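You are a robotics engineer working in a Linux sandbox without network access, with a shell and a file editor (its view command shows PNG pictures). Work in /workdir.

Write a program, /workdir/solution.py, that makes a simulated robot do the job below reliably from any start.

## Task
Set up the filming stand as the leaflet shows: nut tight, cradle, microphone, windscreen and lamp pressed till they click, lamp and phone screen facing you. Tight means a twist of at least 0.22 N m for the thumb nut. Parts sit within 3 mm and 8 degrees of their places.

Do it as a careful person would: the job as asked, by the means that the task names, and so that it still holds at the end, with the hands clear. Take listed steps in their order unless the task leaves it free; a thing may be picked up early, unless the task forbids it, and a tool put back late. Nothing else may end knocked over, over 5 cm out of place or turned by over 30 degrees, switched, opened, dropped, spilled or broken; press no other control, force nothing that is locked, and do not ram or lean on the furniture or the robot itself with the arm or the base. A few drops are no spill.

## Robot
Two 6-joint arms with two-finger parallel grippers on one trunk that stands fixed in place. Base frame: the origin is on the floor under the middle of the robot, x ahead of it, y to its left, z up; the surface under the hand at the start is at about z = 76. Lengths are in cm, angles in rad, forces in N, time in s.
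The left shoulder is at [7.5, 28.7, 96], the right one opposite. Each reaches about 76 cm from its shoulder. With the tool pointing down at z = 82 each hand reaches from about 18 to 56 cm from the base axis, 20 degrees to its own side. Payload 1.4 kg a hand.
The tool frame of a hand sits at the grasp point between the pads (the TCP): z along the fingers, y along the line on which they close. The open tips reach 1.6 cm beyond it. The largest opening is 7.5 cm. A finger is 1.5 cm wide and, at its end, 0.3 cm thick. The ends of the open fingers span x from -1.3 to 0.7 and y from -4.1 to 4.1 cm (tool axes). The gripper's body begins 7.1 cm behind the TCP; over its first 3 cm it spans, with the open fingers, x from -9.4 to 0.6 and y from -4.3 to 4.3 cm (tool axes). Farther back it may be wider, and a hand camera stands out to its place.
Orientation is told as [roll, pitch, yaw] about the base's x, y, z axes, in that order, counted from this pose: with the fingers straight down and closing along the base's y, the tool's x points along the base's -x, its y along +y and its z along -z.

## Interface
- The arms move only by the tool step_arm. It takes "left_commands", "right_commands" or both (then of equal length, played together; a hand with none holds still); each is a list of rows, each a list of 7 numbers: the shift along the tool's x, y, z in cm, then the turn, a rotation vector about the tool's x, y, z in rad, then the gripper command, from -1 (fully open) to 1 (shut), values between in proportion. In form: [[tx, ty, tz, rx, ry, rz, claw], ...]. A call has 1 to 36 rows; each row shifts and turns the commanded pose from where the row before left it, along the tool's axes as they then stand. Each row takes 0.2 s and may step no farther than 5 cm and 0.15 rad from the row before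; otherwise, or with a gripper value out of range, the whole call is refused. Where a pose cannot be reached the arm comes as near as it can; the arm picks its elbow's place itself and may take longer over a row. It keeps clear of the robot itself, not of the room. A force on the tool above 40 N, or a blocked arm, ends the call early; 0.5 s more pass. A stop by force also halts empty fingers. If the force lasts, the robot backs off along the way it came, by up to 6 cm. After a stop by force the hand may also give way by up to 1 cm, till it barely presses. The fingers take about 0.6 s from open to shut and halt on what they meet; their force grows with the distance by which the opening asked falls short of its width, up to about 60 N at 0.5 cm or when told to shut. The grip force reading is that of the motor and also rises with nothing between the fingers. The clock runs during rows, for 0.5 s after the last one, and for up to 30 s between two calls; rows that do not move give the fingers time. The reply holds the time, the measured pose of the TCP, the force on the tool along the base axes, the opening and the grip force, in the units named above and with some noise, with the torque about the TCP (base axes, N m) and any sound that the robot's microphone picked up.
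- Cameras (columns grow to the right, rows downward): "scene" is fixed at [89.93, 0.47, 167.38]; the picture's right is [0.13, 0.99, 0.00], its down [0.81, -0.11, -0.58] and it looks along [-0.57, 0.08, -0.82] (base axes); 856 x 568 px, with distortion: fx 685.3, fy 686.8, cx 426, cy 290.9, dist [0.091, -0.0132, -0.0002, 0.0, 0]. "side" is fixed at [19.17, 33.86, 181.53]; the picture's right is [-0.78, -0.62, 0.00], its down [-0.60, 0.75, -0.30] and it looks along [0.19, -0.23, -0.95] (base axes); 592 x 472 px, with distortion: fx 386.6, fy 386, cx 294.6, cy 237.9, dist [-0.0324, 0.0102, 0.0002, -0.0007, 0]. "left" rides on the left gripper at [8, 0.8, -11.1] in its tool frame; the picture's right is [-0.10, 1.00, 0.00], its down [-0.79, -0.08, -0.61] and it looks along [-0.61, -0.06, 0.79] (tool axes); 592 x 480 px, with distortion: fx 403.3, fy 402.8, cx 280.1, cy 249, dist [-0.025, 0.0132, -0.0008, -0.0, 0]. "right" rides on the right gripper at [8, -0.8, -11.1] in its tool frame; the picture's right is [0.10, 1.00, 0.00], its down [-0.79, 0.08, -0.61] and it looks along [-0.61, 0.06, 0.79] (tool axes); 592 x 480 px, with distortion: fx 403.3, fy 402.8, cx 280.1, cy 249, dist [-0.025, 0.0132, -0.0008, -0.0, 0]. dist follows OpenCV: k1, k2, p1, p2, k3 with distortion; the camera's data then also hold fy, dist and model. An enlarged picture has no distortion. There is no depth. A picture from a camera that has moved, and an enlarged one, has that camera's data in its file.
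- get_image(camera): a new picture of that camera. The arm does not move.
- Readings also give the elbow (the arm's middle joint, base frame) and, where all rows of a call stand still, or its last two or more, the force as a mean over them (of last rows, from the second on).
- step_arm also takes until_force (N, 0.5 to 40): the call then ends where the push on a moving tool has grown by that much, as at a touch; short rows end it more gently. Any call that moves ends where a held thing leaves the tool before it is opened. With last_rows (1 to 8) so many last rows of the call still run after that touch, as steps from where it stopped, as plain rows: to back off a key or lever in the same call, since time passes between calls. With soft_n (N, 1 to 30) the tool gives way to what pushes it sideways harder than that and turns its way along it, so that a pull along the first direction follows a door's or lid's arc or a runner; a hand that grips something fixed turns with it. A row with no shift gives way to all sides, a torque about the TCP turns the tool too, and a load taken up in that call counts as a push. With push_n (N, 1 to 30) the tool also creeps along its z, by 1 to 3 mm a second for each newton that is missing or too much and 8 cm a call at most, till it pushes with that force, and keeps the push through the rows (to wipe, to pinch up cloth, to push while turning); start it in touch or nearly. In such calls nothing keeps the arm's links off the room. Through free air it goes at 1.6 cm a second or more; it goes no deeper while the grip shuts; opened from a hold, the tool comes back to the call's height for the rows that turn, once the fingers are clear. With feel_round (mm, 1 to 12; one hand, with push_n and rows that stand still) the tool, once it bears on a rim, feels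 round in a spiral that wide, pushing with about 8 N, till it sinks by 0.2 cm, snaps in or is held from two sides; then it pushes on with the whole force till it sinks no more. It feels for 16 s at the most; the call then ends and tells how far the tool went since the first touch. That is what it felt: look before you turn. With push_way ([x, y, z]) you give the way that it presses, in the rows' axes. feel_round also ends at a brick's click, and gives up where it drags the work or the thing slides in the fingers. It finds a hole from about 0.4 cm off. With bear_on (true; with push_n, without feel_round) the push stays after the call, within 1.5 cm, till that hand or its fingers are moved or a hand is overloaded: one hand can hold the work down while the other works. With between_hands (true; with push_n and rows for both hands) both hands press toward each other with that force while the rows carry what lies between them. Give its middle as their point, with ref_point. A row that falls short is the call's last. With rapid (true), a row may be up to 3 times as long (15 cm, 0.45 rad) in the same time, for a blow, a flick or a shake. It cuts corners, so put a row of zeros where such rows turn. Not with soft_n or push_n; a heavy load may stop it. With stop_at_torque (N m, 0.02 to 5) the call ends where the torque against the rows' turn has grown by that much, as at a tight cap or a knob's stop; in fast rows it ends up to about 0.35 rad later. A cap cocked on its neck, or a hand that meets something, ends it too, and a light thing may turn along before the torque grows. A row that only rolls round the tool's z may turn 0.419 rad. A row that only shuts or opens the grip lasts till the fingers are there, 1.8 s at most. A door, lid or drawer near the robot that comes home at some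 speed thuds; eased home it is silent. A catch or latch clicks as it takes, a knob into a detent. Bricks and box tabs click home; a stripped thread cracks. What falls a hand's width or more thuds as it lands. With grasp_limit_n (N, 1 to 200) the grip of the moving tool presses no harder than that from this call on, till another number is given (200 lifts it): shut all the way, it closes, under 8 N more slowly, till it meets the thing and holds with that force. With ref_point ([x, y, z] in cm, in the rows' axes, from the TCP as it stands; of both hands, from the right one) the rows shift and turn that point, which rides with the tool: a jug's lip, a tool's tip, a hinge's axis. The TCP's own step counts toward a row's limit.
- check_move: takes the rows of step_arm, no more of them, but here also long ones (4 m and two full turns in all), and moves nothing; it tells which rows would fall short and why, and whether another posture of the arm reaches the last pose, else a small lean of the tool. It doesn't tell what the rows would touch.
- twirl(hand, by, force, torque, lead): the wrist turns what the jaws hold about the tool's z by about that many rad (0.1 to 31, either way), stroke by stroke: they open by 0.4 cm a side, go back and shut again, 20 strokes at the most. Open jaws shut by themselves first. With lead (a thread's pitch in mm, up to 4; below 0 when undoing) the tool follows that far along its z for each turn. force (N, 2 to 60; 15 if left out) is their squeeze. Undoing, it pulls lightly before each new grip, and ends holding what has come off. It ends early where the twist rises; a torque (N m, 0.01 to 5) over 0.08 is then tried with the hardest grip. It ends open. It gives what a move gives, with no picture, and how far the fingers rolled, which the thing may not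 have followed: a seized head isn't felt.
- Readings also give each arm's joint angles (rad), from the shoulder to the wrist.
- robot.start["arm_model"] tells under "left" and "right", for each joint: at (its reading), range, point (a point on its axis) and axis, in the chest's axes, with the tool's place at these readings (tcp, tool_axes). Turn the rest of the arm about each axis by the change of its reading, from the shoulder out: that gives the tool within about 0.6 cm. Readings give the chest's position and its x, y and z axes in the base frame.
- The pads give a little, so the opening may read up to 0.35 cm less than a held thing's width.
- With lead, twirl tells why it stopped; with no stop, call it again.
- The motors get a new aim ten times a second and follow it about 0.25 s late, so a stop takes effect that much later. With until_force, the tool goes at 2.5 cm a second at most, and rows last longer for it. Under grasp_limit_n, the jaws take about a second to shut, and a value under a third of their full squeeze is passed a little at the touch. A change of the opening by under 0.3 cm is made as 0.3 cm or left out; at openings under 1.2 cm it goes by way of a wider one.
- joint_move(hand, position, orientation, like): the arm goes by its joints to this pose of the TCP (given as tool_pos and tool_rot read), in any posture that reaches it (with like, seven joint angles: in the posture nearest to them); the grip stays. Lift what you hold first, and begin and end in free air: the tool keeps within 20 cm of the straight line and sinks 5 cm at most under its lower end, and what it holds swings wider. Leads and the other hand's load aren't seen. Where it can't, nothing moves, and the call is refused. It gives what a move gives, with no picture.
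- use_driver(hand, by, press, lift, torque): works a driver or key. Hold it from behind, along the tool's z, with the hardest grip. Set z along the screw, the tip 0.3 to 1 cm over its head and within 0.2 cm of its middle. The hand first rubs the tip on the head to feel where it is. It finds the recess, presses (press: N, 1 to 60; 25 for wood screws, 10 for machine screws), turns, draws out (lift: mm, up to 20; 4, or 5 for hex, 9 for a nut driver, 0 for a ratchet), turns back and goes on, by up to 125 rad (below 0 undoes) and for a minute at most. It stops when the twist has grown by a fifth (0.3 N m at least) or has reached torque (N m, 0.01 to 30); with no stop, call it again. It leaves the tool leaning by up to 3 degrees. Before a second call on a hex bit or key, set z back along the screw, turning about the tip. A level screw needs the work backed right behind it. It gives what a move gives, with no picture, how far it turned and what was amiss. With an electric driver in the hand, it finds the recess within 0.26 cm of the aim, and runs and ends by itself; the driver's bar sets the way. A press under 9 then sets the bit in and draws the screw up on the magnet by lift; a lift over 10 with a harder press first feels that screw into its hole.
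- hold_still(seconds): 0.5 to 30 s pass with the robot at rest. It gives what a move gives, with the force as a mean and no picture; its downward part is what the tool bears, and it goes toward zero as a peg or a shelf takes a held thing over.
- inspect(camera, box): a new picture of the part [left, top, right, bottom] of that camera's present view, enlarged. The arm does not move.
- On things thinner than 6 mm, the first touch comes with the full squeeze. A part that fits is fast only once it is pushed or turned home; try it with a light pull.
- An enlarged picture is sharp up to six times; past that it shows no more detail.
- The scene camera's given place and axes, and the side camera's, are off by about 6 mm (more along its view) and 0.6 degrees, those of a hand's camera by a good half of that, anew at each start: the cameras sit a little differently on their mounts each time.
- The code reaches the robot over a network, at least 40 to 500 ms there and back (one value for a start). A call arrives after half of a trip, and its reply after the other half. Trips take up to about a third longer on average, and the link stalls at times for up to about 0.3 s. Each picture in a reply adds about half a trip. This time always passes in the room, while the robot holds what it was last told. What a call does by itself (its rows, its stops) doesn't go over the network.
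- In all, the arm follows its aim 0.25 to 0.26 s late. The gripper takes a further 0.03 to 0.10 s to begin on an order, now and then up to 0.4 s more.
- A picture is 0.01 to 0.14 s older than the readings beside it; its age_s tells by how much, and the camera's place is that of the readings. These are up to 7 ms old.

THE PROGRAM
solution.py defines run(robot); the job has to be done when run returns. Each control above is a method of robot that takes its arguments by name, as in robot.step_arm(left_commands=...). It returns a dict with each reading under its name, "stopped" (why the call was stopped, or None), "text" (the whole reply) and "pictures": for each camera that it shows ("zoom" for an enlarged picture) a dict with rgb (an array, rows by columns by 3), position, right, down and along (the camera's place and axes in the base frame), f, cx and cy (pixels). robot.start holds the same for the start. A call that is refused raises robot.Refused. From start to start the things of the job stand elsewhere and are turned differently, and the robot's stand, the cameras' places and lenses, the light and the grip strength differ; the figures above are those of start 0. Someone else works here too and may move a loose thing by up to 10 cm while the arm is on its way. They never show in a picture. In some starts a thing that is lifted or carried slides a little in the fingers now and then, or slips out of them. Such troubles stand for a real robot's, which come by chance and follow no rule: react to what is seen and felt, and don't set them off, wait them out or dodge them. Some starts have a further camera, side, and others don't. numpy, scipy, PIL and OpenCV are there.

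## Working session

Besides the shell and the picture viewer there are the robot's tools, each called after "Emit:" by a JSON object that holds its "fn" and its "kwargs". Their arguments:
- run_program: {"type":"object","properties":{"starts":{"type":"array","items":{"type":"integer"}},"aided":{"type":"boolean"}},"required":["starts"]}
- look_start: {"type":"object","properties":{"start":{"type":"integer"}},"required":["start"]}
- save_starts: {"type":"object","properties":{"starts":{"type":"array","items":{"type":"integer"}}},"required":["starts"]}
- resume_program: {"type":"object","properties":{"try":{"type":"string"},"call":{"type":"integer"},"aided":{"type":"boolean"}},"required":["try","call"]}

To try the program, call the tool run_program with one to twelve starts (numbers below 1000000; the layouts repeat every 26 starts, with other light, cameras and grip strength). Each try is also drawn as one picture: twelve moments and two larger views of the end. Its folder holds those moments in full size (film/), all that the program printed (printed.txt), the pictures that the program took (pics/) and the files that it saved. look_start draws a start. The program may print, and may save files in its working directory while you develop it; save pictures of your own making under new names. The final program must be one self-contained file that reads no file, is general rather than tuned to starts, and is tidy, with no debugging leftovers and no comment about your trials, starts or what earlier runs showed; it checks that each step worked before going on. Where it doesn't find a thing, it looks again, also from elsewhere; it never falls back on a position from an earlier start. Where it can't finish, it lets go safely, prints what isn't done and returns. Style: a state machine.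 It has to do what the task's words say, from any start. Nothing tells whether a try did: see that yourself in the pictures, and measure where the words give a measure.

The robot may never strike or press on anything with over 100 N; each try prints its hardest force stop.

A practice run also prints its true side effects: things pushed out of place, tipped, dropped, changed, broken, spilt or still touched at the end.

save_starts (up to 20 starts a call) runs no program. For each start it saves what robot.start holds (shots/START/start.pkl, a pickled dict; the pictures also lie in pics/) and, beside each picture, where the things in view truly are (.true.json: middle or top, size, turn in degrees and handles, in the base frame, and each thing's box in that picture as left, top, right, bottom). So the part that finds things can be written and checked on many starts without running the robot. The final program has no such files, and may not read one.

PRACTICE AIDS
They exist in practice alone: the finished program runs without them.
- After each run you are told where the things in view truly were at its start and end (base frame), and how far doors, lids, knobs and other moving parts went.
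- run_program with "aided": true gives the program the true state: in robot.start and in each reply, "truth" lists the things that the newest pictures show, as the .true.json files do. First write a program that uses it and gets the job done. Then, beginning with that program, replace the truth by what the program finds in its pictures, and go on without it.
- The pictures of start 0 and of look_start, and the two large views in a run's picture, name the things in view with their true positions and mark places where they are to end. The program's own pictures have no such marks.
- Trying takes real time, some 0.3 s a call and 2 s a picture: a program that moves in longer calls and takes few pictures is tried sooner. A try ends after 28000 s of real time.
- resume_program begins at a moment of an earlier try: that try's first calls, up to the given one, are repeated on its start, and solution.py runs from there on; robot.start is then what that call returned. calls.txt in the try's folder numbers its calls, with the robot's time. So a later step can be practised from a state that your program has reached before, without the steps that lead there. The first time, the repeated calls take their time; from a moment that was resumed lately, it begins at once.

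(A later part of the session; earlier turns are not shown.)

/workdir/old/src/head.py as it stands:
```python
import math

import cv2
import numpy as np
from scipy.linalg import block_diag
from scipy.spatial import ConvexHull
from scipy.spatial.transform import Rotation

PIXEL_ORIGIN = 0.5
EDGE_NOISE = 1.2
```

```bash
cd /workdir; cat src/head.py src/arm.py src/plan.py
```

```text
"""Sets up the filming stand with two soft arms.

Every thing, camera and arm has a pose in one shared estimate (Belief), which is corrected by fitting the
things' edges to pictures (Fit). Arm drives a hand to a true pose against its joints' friction, Route picks
grasps and ways, and Job is the state machine that works through the leaflet. Lengths are in cm.
"""
import contextlib
import copy
import functools
import itertools
import math
import re
from collections import namedtuple

import cv2
import numpy as np
from scipy.spatial import ConvexHull, cKDTree
from scipy.spatial.transform import Rotation

HANDS = ('left', 'right')
X, Y, Z = np.eye(3)
TOOL_DOWN = np.diag([-1.0, 1.0, -1.0])


# ---------------------------------------------------------------- moving the arms

class Setback(Exception):
    """A step went wrong in a way that another try may mend."""


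class Arm:
    """One arm. Its joints are springs with friction, so each aim is led by the lag that its joint will show."""
    STIFFNESS = np.array([8000, 8000, 8000, 1000, 1000, 1000])  # N cm / rad
    MOST_WOUND = 0.55  # rad; beyond this the arm counts as blocked

    def __init__(self, robot, belief, side):
        start = robot.start
        self.robot, self.belief, self.side, self.sign = robot, belief, side, 1 if side == 'left' else -1
        self.chain = Chain(start['arm_model'][side], np.array(start['chest position']))
        self.aim = self.read_pose(start)
        mount = inv(self.aim) @ camera_pose(start['pictures'][side])
        self.base = Frame(belief, 'base').loosen(0.1, 0.05, pose(self.chain.points[0]))
        self.flange = Flange(belief, self.base, self.chain, [0.7, 0.7, 0.7, 1.8, 1.8, 2.5])
        self.hand = Frame(belief, 'palm', self.flange, shape=palm_shape(mount), blur=0.3)
        self.camera = Frame(belief, side, self.hand, mount).loosen(0.25, 0.2)
        self.fingers = [Frame(belief, 'finger', self.hand, shape=finger_shape(s), blur=0.03) for s in (1, -1)]
        self.links = [Frame(belief, 'link', self.base, shape=shape, blur=0.5) for shape in link_shapes(self.chain)]
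        self.bodies = [self.hand, *self.fingers, *self.links]
        self.pedestal = Shape(2.0).solid(rod(self.chain.points[0] - 6 * Z, self.chain.points[1], 4.0))
        self.lens = Lens(start['pictures'][side], self.camera)
        self.lag = np.radians([[0, 0.28], [0.12, 0.58], [-0.35, 0.55], [0.15, 0.45], [0.05, 0.33], [0, 0.38]])  # sag, friction
        self.lag_doubt = np.tile(np.diag(np.radians([0.3, 0.15]) ** 2), (6, 1, 1))
        self.claw, self.load, self.clicked = -1.0, np.zeros(6), False
        self.weight, self.centre = 0.0, np.zeros(3)  # of what the hand bears
        self.partner = None
        self.read(start)

    @property
    def q(self):
        return self.flange.reading

    def read_pose(self, reply):
        return pose(reply[self.side + '_tool_pos'], Rotation.from_euler('xyz', reply[self.side + '_tool_rot']).as_matrix() @ TOOL_DOWN)

    def read(self, reply):
        """Takes in a reply's readings; the farther the arm went, the less its last sighting counts."""
        q = self.chain.inverse(self.read_pose(reply))
        moved = length(q - self.q)
        self.flange.reading, self.width = q, reply[self.side + '_grip_width']
        self.force, self.torque = np.array(reply[self.side + '_wrist_force']), np.array(reply[self.side + '_ft_torque'])
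        keep = math.exp(-moved / 0.6 - 0.03 * (moved > 0.001))
        self.hand.value = between(np.eye(4), self.hand.value, keep)
        self.hand.fade(keep)
        self.hand.loosen(0.1 * math.sqrt(1 - keep ** 2), 0.3 * math.sqrt(1 - keep ** 2))
        self.lag_doubt += np.diag([0.004, 0.001]) ** 2 * moved + np.diag([0.0003, 0.0001]) ** 2
        for finger, s in zip(self.fingers, (1, -1)):
            finger.value = pose(Y * s * self.width / 2)
        for link, T in zip(self.links, self.chain.links(q + self.flange.value)[1:]):
            link.value = T
        self.belief.refresh()

    def joints_for(self, T):
        """The readings at which the hand truly has this pose."""
        return self.chain.inverse(inv(self.base.T) @ T @ inv(self.hand.value)) - self.flange.value

    def pose_at(self, q):
        return self.base.T @ self.chain.forward(q + self.flange.value) @ self.hand.value

    def placed(self, q, width):
        """Palm, fingers and links for a stack of readings: each a shape, its poses and the margin that it needs."""
        hand, links = self.pose_at(q), self.base.T @ self.chain.links(q + self.flange.value)
        fingers = [(f.shape, hand @ pose(np.multiply.outer(s * width / 2, Y)), 0.0) for f, s in zip(self.fingers, (1, -1))]
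        return [(self.hand.shape, hand, 0.5), *fingers, *[(link.shape, links[:, k + 1], 0.8) for k, link in enumerate(self.links)]]

    def room(self, q, width, obstacles, most, held=None):
        """How far the arm and what it holds keep from obstacles, and from its own upper links, at a stack of readings."""
        palm, _, _, upper, forearm, _ = bodies = self.placed(q, width)
        load = [(held.shape, palm[1] @ held.value, 0.0)] if held else []
        pairs = (bodies + load, obstacles), (bodies[:3] + load, [upper, (self.pedestal, pose(), 0.8)]), (load, [forearm])
        return np.min([clearance(moving, others, most) for moving, others in pairs if moving], 0)

    def obstacles(self, q, width):
        return [(shape, poses[0], margin + 0.5) for shape, poses, margin in self.placed(q[None], width)]

    @staticmethod
    def sweep(change):
        """About how far the hand's parts move for a change of the joints."""
        return length(change * [50, 50, 45, 25, 22, 13])

    def send(self, aims, **options):
        """Plays these commanded poses."""
        for first in range(0, len(aims), 36):
            chunk = aims[first:first + 36]
            steps = inv(np.array([self.aim, *chunk[:-1]])) @ chunk
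            rows = np.c_[steps[:, :3, 3], rotvec(steps[:, :3, :3]), np.full(len(steps), self.claw)]
            reply = self.robot.step_arm(**{self.side + '_commands': rows.tolist()}, **options)
            self.read(reply)
            if length(self.partner.chain.inverse(self.partner.read_pose(reply)) - self.partner.q) > 0.005:
                self.partner.read(reply)
            self.aim = chunk[-1]
            for sound in re.findall('snap|click|pop', str(reply.get('heard'))):
                self.clicked = sound != 'pop'
            if reply['stopped'] or 'out of reach' in reply['text']:
                self.partner.anchor(reply)
                self.anchor(reply)
                raise Setback(reply['stopped'] or f'the {self.side} hand fell short')

    def anchor(self, reply):
        """After a call that was cut short, makes the place where the arm stands its commanded pose."""
        self.aim, self.load = self.read_pose(reply), np.zeros(6)
        with contextlib.suppress(self.robot.Refused):
            self.read(self.robot.joint_move(hand=self.side, position=reply[self.side + '_tool_pos'],
                                            orientation=reply[self.side + '_tool_rot'], like=reply[self.side + '_joint angles']))

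    def droop(self, q, centre):
        """How far the joints give for each newton that the hand bears at a point of its frame."""
        wrench = np.concatenate(np.broadcast_arrays(Z, np.cross(apply(self.chain.forward(q), centre), Z)), -1)
        return (wrench[..., None, :] @ self.chain.twists(q))[..., 0, :] / self.STIFFNESS

    def take_weight(self, weight, centre):
        """Winds the joints up for a weight at a point, or unwinds them, so that the hand stays where it is."""
        change, self.centre = weight - self.weight, apply(inv(self.hand.T), centre)
        given = change * self.droop(self.q, self.centre)
        if abs(change) > 0.6:
            self.follow([self.q] * 3, np.outer([1 / 3, 2 / 3, 1], given))
            self.load = np.zeros(6)
        self.weight = weight
        self.belief.covariance[self.flange.slot, self.flange.slot] += np.diag(0.3 * given) ** 2
        self.lag_doubt[:, 0, 0] += (0.2 * given) ** 2

    def follow(self, path, load=None):
        """Follows a path of readings; load is how far the joints are to be wound up against a contact."""
        (sag, friction), droops = self.lag.T, self.weight * self.droop(np.array([self.q, *path]), self.centre)
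        before, anchor, last = self.q, self.q, self.chain.inverse(self.aim)
        lead, commands = np.clip(last - self.q - sag - droops[0] - self.load, -friction - 0.004, friction + 0.004), []
        for target, droop, wound in zip(path, droops[1:], np.broadcast_to(0 if load is None else load, np.shape(path))):
            way = np.sign(target - anchor) * (np.abs(target - anchor) > 0.0006)
            least = np.where(np.abs(target - before) < 0.006, np.maximum(friction, way * lead), friction)
            lead, anchor = np.where(way, way * least, lead), np.where(way, target, anchor)
            command = target + sag + droop + lead + wound
            command = np.clip(command, self.chain.limits[:, 0] + 0.01, self.chain.limits[:, 1] - 0.01)
            A, B = self.chain.forward(np.array([last, command]))
            pieces = 1 + int(max(length(A[:3, 3] - B[:3, 3]) / 4.5, angle_between(A, B) / 7.8))
            commands.extend(np.linspace(last, command, pieces + 1)[1:])
            last = command
        asked, self.load = np.sign(lead) * (anchor - before) * (not self.load.any()), wound
        self.send(self.chain.forward(np.array(commands + [last])))
        if load is None:
            for j in np.flatnonzero(np.maximum(asked, np.sign(lead) * (self.q - before)) > 0.008):
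                row = np.array([1, np.sign(lead[j])])
                gain = self.lag_doubt[j] @ row / (row @ self.lag_doubt[j] @ row + 0.002 ** 2)
                self.lag[j] += gain * np.clip(last[j] - self.q[j] - droop[j] - row @ self.lag[j], -0.02, 0.02)
                self.lag_doubt[j] -= np.outer(gain, row @ self.lag_doubt[j])
            self.lag[:, 1] = np.clip(self.lag[:, 1], 0.002, 0.025)

    def travel(self, vias):
        """Goes through these joint angles, easing in and out at each."""
        path = [self.q]
        for via in vias:
            rows = 3 + int(max(self.sweep(via - path[-1]) / 3.2, np.abs(via - path[-1]).max() / 0.085))
            path.extend(path[-1] + np.outer(1 - np.cos(np.linspace(0, math.pi, rows + 1)[1:]), via - path[-1]) / 2)
        self.follow(np.array(path[1:]))

    def winding(self, force, point, torque=(0, 0, 0)):
        """How far the joints have to be wound up to put this force on a point, and this torque (N cm)."""
        return self.flange.twists().T @ np.r_[force, np.cross(point, force) + torque] / self.STIFFNESS

    def line(self, T, pace=1.0):
        """The readings on a straight way of the hand, with at most this many cm to a row."""
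        rows = 1 + int(max(length(T[:3, 3] - self.hand.position), angle_between(T, self.hand.T) / 4) / pace)
        return self.joints_for(between(self.hand.T, T, np.arange(1, rows + 1) / rows))

    def settle(self, T, point=None, within=(0.08, 0.08, 0.2), degrees=1.2, tries=4):
        """Nudges the hand to a pose, till a point that rides with it (by default the TCP) is this near its place.

        A joint never stops just where it should, so each nudge uses only those joints that are worth that scatter."""
        local = np.zeros(3) if point is None else apply(inv(self.hand.T), point)
        scale = 1 / np.r_[np.broadcast_to(within, 3), np.radians([degrees] * 3)]
        for left in range(tries, -1, -1):
            here = apply(self.hand.T, local)
            error = scale * np.r_[apply(T, local) - here, rotvec(T[:3, :3] @ self.hand.T[:3, :3].T)]
            if length(error) < 1 or not left:
                return length(error) < 1
            if length(error / scale * [1, 1, 1, 10, 10, 10]) > 0.6:
                self.follow(self.line(T, 0.7))
                continue
            effects = scale[:, None] * (adjoint(pose(-here)) @ self.flange.twists())
            choices = []
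            for joints in itertools.product((0, 1), repeat=6):
                A = effects * joints
                step = np.linalg.solve(A.T @ A + 2000 * np.eye(6), A.T @ error)
                choices.append((length(error - A @ step) ** 2 + 2000 * step @ step + (A * A).sum() * 0.002 ** 2, step))
            self.follow([self.q + min(choices[1:], key=lambda choice: choice[0])[1]])

    def grip(self, width, force=None):
        self.claw = float(np.clip(1 - 2 * width / OPEN, -1, 1))
        self.send(np.array([self.aim] * (3 if force else 2)), **({'grasp_limit_n': force} if force else {}))


# ---------------------------------------------------------------- planning

Hold = namedtuple('Hold', 'arm grasp')
Move = namedtuple('Move', 'hold goal aloft onward')  # who holds the part, where it is to go, and the move after that
PLAY = 1.4  # how much wider than a part the fingers open
FIRM = 27  # the hardest push on a part that is to click (N)
MAKESHIFT, NEVER = 5.0, 1000.0  # costs: of grasps that only serve to get a part out of a tight place; of what cannot be done


def backed(T, by):
    return T @ pose(-np.multiply.outer(by, Z))


def raised(T, by):
    return pose(np.multiply.outer(by, Z)) @ T


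def tight_cost(gap, least, ample):
    return NEVER if gap < least else 2 * max(1 - gap / ample, 0) ** 2


def reach_costs(holds, poses, rise):
    """How near its limits the arm comes with each hold (rows) at each pose of the part (columns)."""
    costs = np.zeros((len(holds), len(poses)), np.float32)
    for k, (arm, grasp) in enumerate(holds):
        tool = poses @ grasp.T
        q = arm.joints_for(np.array([tool, backed(tool, grasp.depth), raised(tool, rise)]))
        margin = (arm.chain.margin(q) + [[0], [0.04], [0.02]]).min(0)
        costs[k] = np.where((margin > 0.07 - 0.1 * grasp.slack) & (np.ptp(q, axis=0).max(-1) < 0.9), 0.25 / np.maximum(margin, 0.07), NEVER)
    return costs


def contact_cost(world, hold, thing, T, rise, play=PLAY):
    """How tight it is to hold a part at a pose, to raise it from there, and to come and go with open fingers."""
    (arm, grasp), obstacles = hold, world.obstacles([thing])
    poses = np.concatenate([backed(T @ grasp.T, grasp.depth * np.array([0, 0.5, 1])), raised(T @ grasp.T, rise * np.array([0.5, 1]))])
    q, widths = arm.joints_for(poses), np.minimum(grasp.width + play * np.array([1, 1, 1, 0, 0]), OPEN)
    palm, *bodies = arm.placed(q, widths)
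    return (tight_cost(clearance(bodies[:2], obstacles, 0.4).min(), 0.1 - grasp.slack, 0.4)
            + tight_cost(clearance([palm] + bodies[2:], obstacles, 1.2).min(), 0.05 - grasp.slack, 1.2)
            + tight_cost(arm.room(q, widths, [], 1.2).min(), 0.0, 1.2))


def handover_cost(world, thing, giver, taker, T):
    """How tight it is for one hand to take a part from the other at a pose."""
    gaps = []
    for (arm, grasp), (other, grip) in ((giver, taker), (taker, giver)):
        q, width = arm.joints_for(backed(T @ grasp.T, grasp.depth * np.array([0, 0.5, 1]))), min(grasp.width + PLAY, OPEN)
        bodies = arm.placed(q, width)
        gaps.append(clearance(bodies, other.obstacles(other.joints_for(T @ grip.T), grip.width), 2.0).min())
        if gaps[-1] < 0.3:
            return NEVER
        gaps.append(clearance(bodies + [(thing.shape, np.array([T] * 3), 0.0)], world.obstacles([thing]), 4.0).min() - 2)
        gaps += [clearance(bodies[3:], [(thing.shape, T, 0.0)], 2.0).min(), arm.room(q, width, [], 2.0).min()]
    return tight_cost(min(gaps), 0.3, 2.0)


def crowding(holds):
    """For each pair of holds on a part in the air, how much the hands are in each other's way."""
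    balls = np.array([[0, 0, 0.8, 1.0], [-1.5, 0, -2.5, 2.4], [-4, 0, -8, 6.0], [8, 0, -12, 2.2], [-4.4, 0, -17, 5]])
    middles = apply(np.array([hold.grasp.T for hold in holds]), balls[:, :3])
    gaps = functools.reduce(np.minimum, (length(middles[:, None, a] - middles[None, :, b]) - balls[a, 3] - balls[b, 3]
                                         for a, b in itertools.product(range(len(balls)), repeat=2)))
    sides = np.array([hold.arm.sign for hold in holds])
    return np.where((gaps > 0.8) & (sides[:, None] != sides), 2 + 2 / np.maximum(gaps, 0.8), NEVER)


def usable_grasps(thing, arm):
    """The grasps of a part with which the hand itself keeps off it, each with the way that the fingers go in."""
    usable, part, depths = [], [(thing.shape, np.eye(4), 0.0)], np.arange(2.5, 8.1, 0.5)
    for grasp in GRASPS[thing.name]():
        poses = backed(grasp.T, np.array([0, 2.0]))
        fingers = [(f.shape, poses @ pose(Y * s * (grasp.width / 2 + 0.6)), 0.0) for f, s in zip(arm.fingers, (1, -1))]
        if clearance(fingers + [(arm.hand.shape, poses, 0.5)], part, 0.5).min() > 0.15:
            poses = backed(grasp.T, depths)
            gaps = clearance([(arm.fingers[0].shape, poses @ pose(Y * y), 0.0) for y in (0, -0.3)], part, 1.5)
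            usable.append(grasp._replace(depth=depths[np.argmax((gaps > 1.2) | (depths > 7.9))]))
    return usable


def bar_shadow(world):
    """Points of the board that the mounted bar stands over."""
    return apply(world.things['foot'].T @ STEPS[1].seat, world.things['bar'].shape.cloud)[:, :2]


def resting_places(world, thing):
    """Free places on the board at which a part can be set down; one that has tipped over may stay on its side."""
    if thing.name not in RESTS:
        return np.zeros((0, 4, 4))
    spots = world.board.T @ pose(np.mgrid[-11:9.1:4, -34:34.1:4, 0:1].reshape(3, -1).T)
    taken = np.vstack([apply(other.T, other.shape.cloud) for other in world.known() if other is not thing])
    free = cKDTree(taken[taken[:, 2] > world.board.position[2] + 0.5, :2]).query(spots[:, :2, 3])[0]
    free = np.minimum(free, cKDTree(bar_shadow(world)).query(spots[:, :2, 3])[0] - 2)
    on_foot = (np.abs(apply(inv(world.things['foot'].T), spots[:, :3, 3])[:, :2]) < [6, 10]).all(1)
    spots = spots[(free > thing.shape.half.max() + 2) & ~on_foot]
    spots = spots[np.argsort(np.abs(spots[:, 1, 3]))[:20]]
    rests = [RESTS[thing.name]]
    if thing.name in ROUND and thing.T[2, 2] < 0.8 < rests[0][2, 2]:
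        rests.append(pose(thing.shape.half[0] * Z) @ LYING @ pose(-thing.shape.middle))
    return (spots[:, None] @ np.concatenate([headings(thing, rest)[::2] @ rest for rest in rests])).reshape(-1, 4, 4)


def meeting_places(thing):
    """Poses in the air before the robot at which a part can change hands."""
    middles = np.random.default_rng(0).uniform([30, -10, 92], [46, 10, 108], (600, 3))
    return pose(middles, Rotation.random(600, random_state=0).as_matrix()) @ pose(-thing.shape.middle)


class Route:
    """The cheapest chain of holds from where a part is to one of its seats.

    Reach is tabled for all holds at once; clearance is costly, so it is added only along the chain that is ahead."""

    def __init__(self, world, step, grasps, seats, shunned):
        self.world, self.thing, self.seats = world, world.things[step.part], seats
        self.lift, self.rise = step.lift, step.entry + 1.5
        holds = [Hold(arm, grasp) for arm in world.arms.values() for grasp in grasps]
        self.holder = world.holder(self.thing)
        if self.holder:
            held = inv(self.thing.value)
            like = min(grasps, key=lambda g: length(g.T[:3, 3] - held[:3, 3]) + angle_between(g.T, held) / 20)
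            holds.append(Hold(self.holder, like._replace(T=held, slack=0.4)))
            first = np.r_[np.full(len(holds) - 1, NEVER), 0]
        else:
            first = reach_costs(holds, self.thing.T[None], self.lift)[:, 0]
        kept = [k for k, hold in enumerate(holds) if first[k] < NEVER or hold.grasp.cost < MAKESHIFT]
        self.holds, self.first = [holds[k] for k in kept], first[kept]
        self.shunned, tried = shunned, [move.hold for move in shunned]
        self.own = np.array([grasp.cost + 1.5 * sum(arm is other and angle_between(grasp.T, like.T) < 20 for other, like in tried)
                             for arm, grasp in self.holds])
        self.last = reach_costs(self.holds, seats, self.rise)
        for k, (arm, grasp) in enumerate(self.holds):
            self.last[k] += NEVER * (grasp.cost >= MAKESHIFT and step.seat is not None)
            if step.fasten == 'press':
                give = np.abs(arm.droop(arm.joints_for(seats @ grasp.T), inv(grasp.T)[:3, 3])).max(-1)
                self.last[k] += 60 * give + 0.4 * np.maximum(FIRM - arm.MOST_WOUND / give, 0)
        self.passing, self.checked, self.chosen = None, set(), {}

    def table_passages(self):
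        rests, meetings = resting_places(self.world, self.thing), meeting_places(self.thing)
        self.stations, self.crowding = np.concatenate([rests, meetings]), crowding(self.holds)
        self.aloft = np.arange(len(self.stations)) >= len(rests)
        self.through = np.c_[reach_costs(self.holds, rests, self.lift), reach_costs(self.holds, meetings, 0.0)]
        for move in self.shunned:
            self.through += length(self.stations[:, :3, 3] - move.goal[:3, 3]) < 5
        on_board, in_air = ([(part + row).min(1, initial=NEVER) for row in part] for part in np.hsplit(self.through, [len(rests)]))
        self.passing = 4 + np.minimum(on_board, in_air + self.crowding)

    def check(self, table, index, cost):
        """Adds a test's result to a table's entry, once; tells whether it was there already."""
        if (id(table), index) in self.checked:
            return True
        self.checked.add((id(table), index))
        table[index] += cost()
        return False

    def passage(self, i, j):
        """Chooses where the part passes from one hold to the next; gives what that costs beyond the table's figure."""
        costs = lambda: self.through[i] + self.through[j] + self.aloft * self.crowding[i, j]
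        best = NEVER
        for m in np.argsort(costs())[:8]:
            if costs()[m] < best - 0.5:
                extra = handover_cost(self.world, self.thing, self.holds[i], self.holds[j], self.stations[m]) if self.aloft[m] else 0
                for k in () if self.aloft[m] else (i, j):
                    self.check(self.through, (k, m), lambda: contact_cost(self.world, self.holds[k], self.thing, self.stations[m], self.lift))
                if costs()[m] + extra < best:
                    best, self.chosen[i, j] = costs()[m] + extra, m
        return max(4 + best - self.passing[i, j], 0)

    def cheapest(self):
        """The cheapest chain by the tables as they stand, and its cost."""
        value = end = self.own + self.last.min(1)
        choices = []
        for _ in range(0 if self.passing is None else 2):
            onward = self.own[:, None] + self.passing + value
            choices.insert(0, np.where(end <= onward.min(1), -1, onward.argmin(1)))
            value = np.minimum(end, onward.min(1))
        chain = [int(np.argmin(self.first + value))]
        for choice in choices:
            if choice[chain[-1]] < 0:
                break
            chain.append(int(choice[chain[-1]]))
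        return chain, (self.first + value).min()

    def solve(self):
        world, thing, holds = self.world, self.thing, self.holds
        while True:
            chain, cost = self.cheapest()
            a, z, pairs = chain[0], chain[-1], list(zip(chain, chain[1:]))
            seat = int(self.last[z].argmin())
            if self.passing is None and cost > 11:
                self.table_passages()
            elif cost >= NEVER:
                return None
            elif (self.check(self.first, a, lambda: 0 if self.holder else contact_cost(world, holds[a], thing, thing.T, self.lift))
                  and self.check(self.last, (z, seat), lambda: contact_cost(world, holds[z], thing, self.seats[seat], self.rise, 0.8))
                  and all(self.check(self.passing, pair, lambda: self.passage(*pair)) for pair in pairs)):
                move = Move(holds[z], self.seats[seat], False, None)
                for i, j in pairs[::-1]:
                    move = Move(holds[i], self.stations[self.chosen[i, j]], self.aloft[self.chosen[i, j]], move)
                return move


def widest_stroke(world, nut):
    """The hold and the headings, clockwise, over which a hand can turn the nut the farthest."""
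    angles, strokes = np.arange(210, -211, -5), []
    for arm, lean in itertools.product(world.arms.values(), (0, 12, 24, 34, 44, 54)):
        grasp = Grasp(low_pinch([0, 0, 0.4], 0, lean, 0.7), 3.46, 0.0, 5.0)
        tools = pose(nut.position) @ turn(Z, angles) @ grasp.T
        q = arm.joints_for(np.array([tools, raised(tools, -1.0), backed(tools, grasp.depth)]))
        good = (arm.chain.margin(q).min(0) > 0.12) & np.r_[False, np.abs(np.diff(q[0], axis=0)).max(1) < 0.3]
        if good.any():
            good[good] = arm.room(q[0, good], grasp.width + PLAY, world.obstacles([nut]), 0.3) > 0.1
        strokes += [(Hold(arm, grasp), angles[a:b]) for a, b in np.flatnonzero(np.diff(np.r_[0, good, 0])).reshape(-1, 2)]
    if not strokes:
        raise Setback('no hand can turn it')
    return max(strokes, key=lambda stroke: len(stroke[1]))


def lookout(world, arm, points):
    """A pose, well clear of all else, from which a hand sees the most of these points between its open fingers."""
    tips = np.mgrid[22:47:4, 12:49:6, 90:107:4].reshape(3, -1).T * [1, arm.sign, 1]
    way, other = points.mean(0) - tips, arm.partner
    poses = tool_pose(tips, np.degrees(np.arctan2(way[:, 1], way[:, 0])), 52 + np.degrees(np.arcsin(unit(way)[:, 2])))
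    poses = poses[(arm.chain.margin(arm.joints_for(poses)) > 0.15) & (length(way) > 21)]
    q, eyes = arm.joints_for(poses), (poses @ arm.camera.value)[:, :3, 3]
    obstacles = world.obstacles() + other.obstacles(other.q, other.width)
    hidden = [np.any([shape.hides(apply(inv(T), eye), apply(inv(T), points)) for shape, T, _ in obstacles], 0).mean() for eye in eyes]
    across = length(np.cross(unit(eyes - points.mean(0)), unit(world.lenses['scene'].camera.position - points.mean(0))))
    room = arm.room(q, OPEN, obstacles, 7.0)
    return poses[np.argmax((1 - np.array(hidden)) * (1 + across) + room / 4 - arm.sweep(q - arm.q) / 300)]


def free_way(world, arm, goal):
    """Joint angles to pass through on a free way to a goal, with what the hand holds."""
    held, other = next((thing for thing in world.known() if thing.parent is arm.hand), None), arm.partner
    obstacles = world.obstacles([held]) + other.obstacles(other.q, other.width)

    def gaps(q):
        return arm.room(q, arm.width, obstacles, 2.3, held)

    def free(a, b):
        q = np.linspace(a, b, 3 + int(arm.sweep(b - a) / 2.5))
        needed = np.minimum((allowed + 0.15 * arm.sweep(q[:, None] - ends)).min(1), ample)
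        return all((gaps(q[k::3]) >= needed[k::3]).all() for k in (1, 0, 2))

    def shortened(path):
        for share, side in ((1, 1), (0.5, 1), (0.5, -1), (0.25, 1), (0.25, -1)):
            for i in range(len(path) - 2, 0, -1):
                via = path[i] + share * (path[i + side] - path[i])
                if free(via, path[i - side]):
                    path[i:i + 1] = [via] * (share < 1)
        return path

    ends = np.array([arm.q, goal])
    allowed, ample = gaps(ends) - 0.25, 2.0
    if free(*ends):
        return [goal]
    rng, trees = world.rng, ([[ends[0]]], [[ends[1]]])
    for k in range(800):
        grown, opposite, ample = trees[k % 2], trees[1 - k % 2], np.clip(2.4 - k / 150, 0.7, 2.0)
        branch = grown[rng.integers(len(grown))]
        toward = branch[-1] + rng.uniform(0, 0.4) * rng.integers(2) * (opposite[0][0] - branch[-1])
        shift = rng.normal([-4, 0, 6], [6, 6, 5]) * rng.uniform(0.3, 1.3) * [1, 1, rng.random() > 0.25]
        via = arm.joints_for(pose(shift) @ arm.pose_at(toward)) + rng.integers(2) * rng.normal(0, 0.002 * min(k, 150), 6)
        via = np.clip(via, *(arm.chain.limits + [0.12, -0.12]).T)
        if arm.chain.margin(via) < 0.05 or not free(branch[-1], via):
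            continue
        grown.append(branch + [via])
        for rest in sorted(opposite, key=lambda b: arm.sweep(b[-1] - via))[:2]:
            if free(via, rest[-1]):
                return shortened((grown[-1] + rest[::-1])[::1 if k % 2 == 0 else -1])[1:]
    raise Setback(f'the {arm.side} arm has no free way')
```

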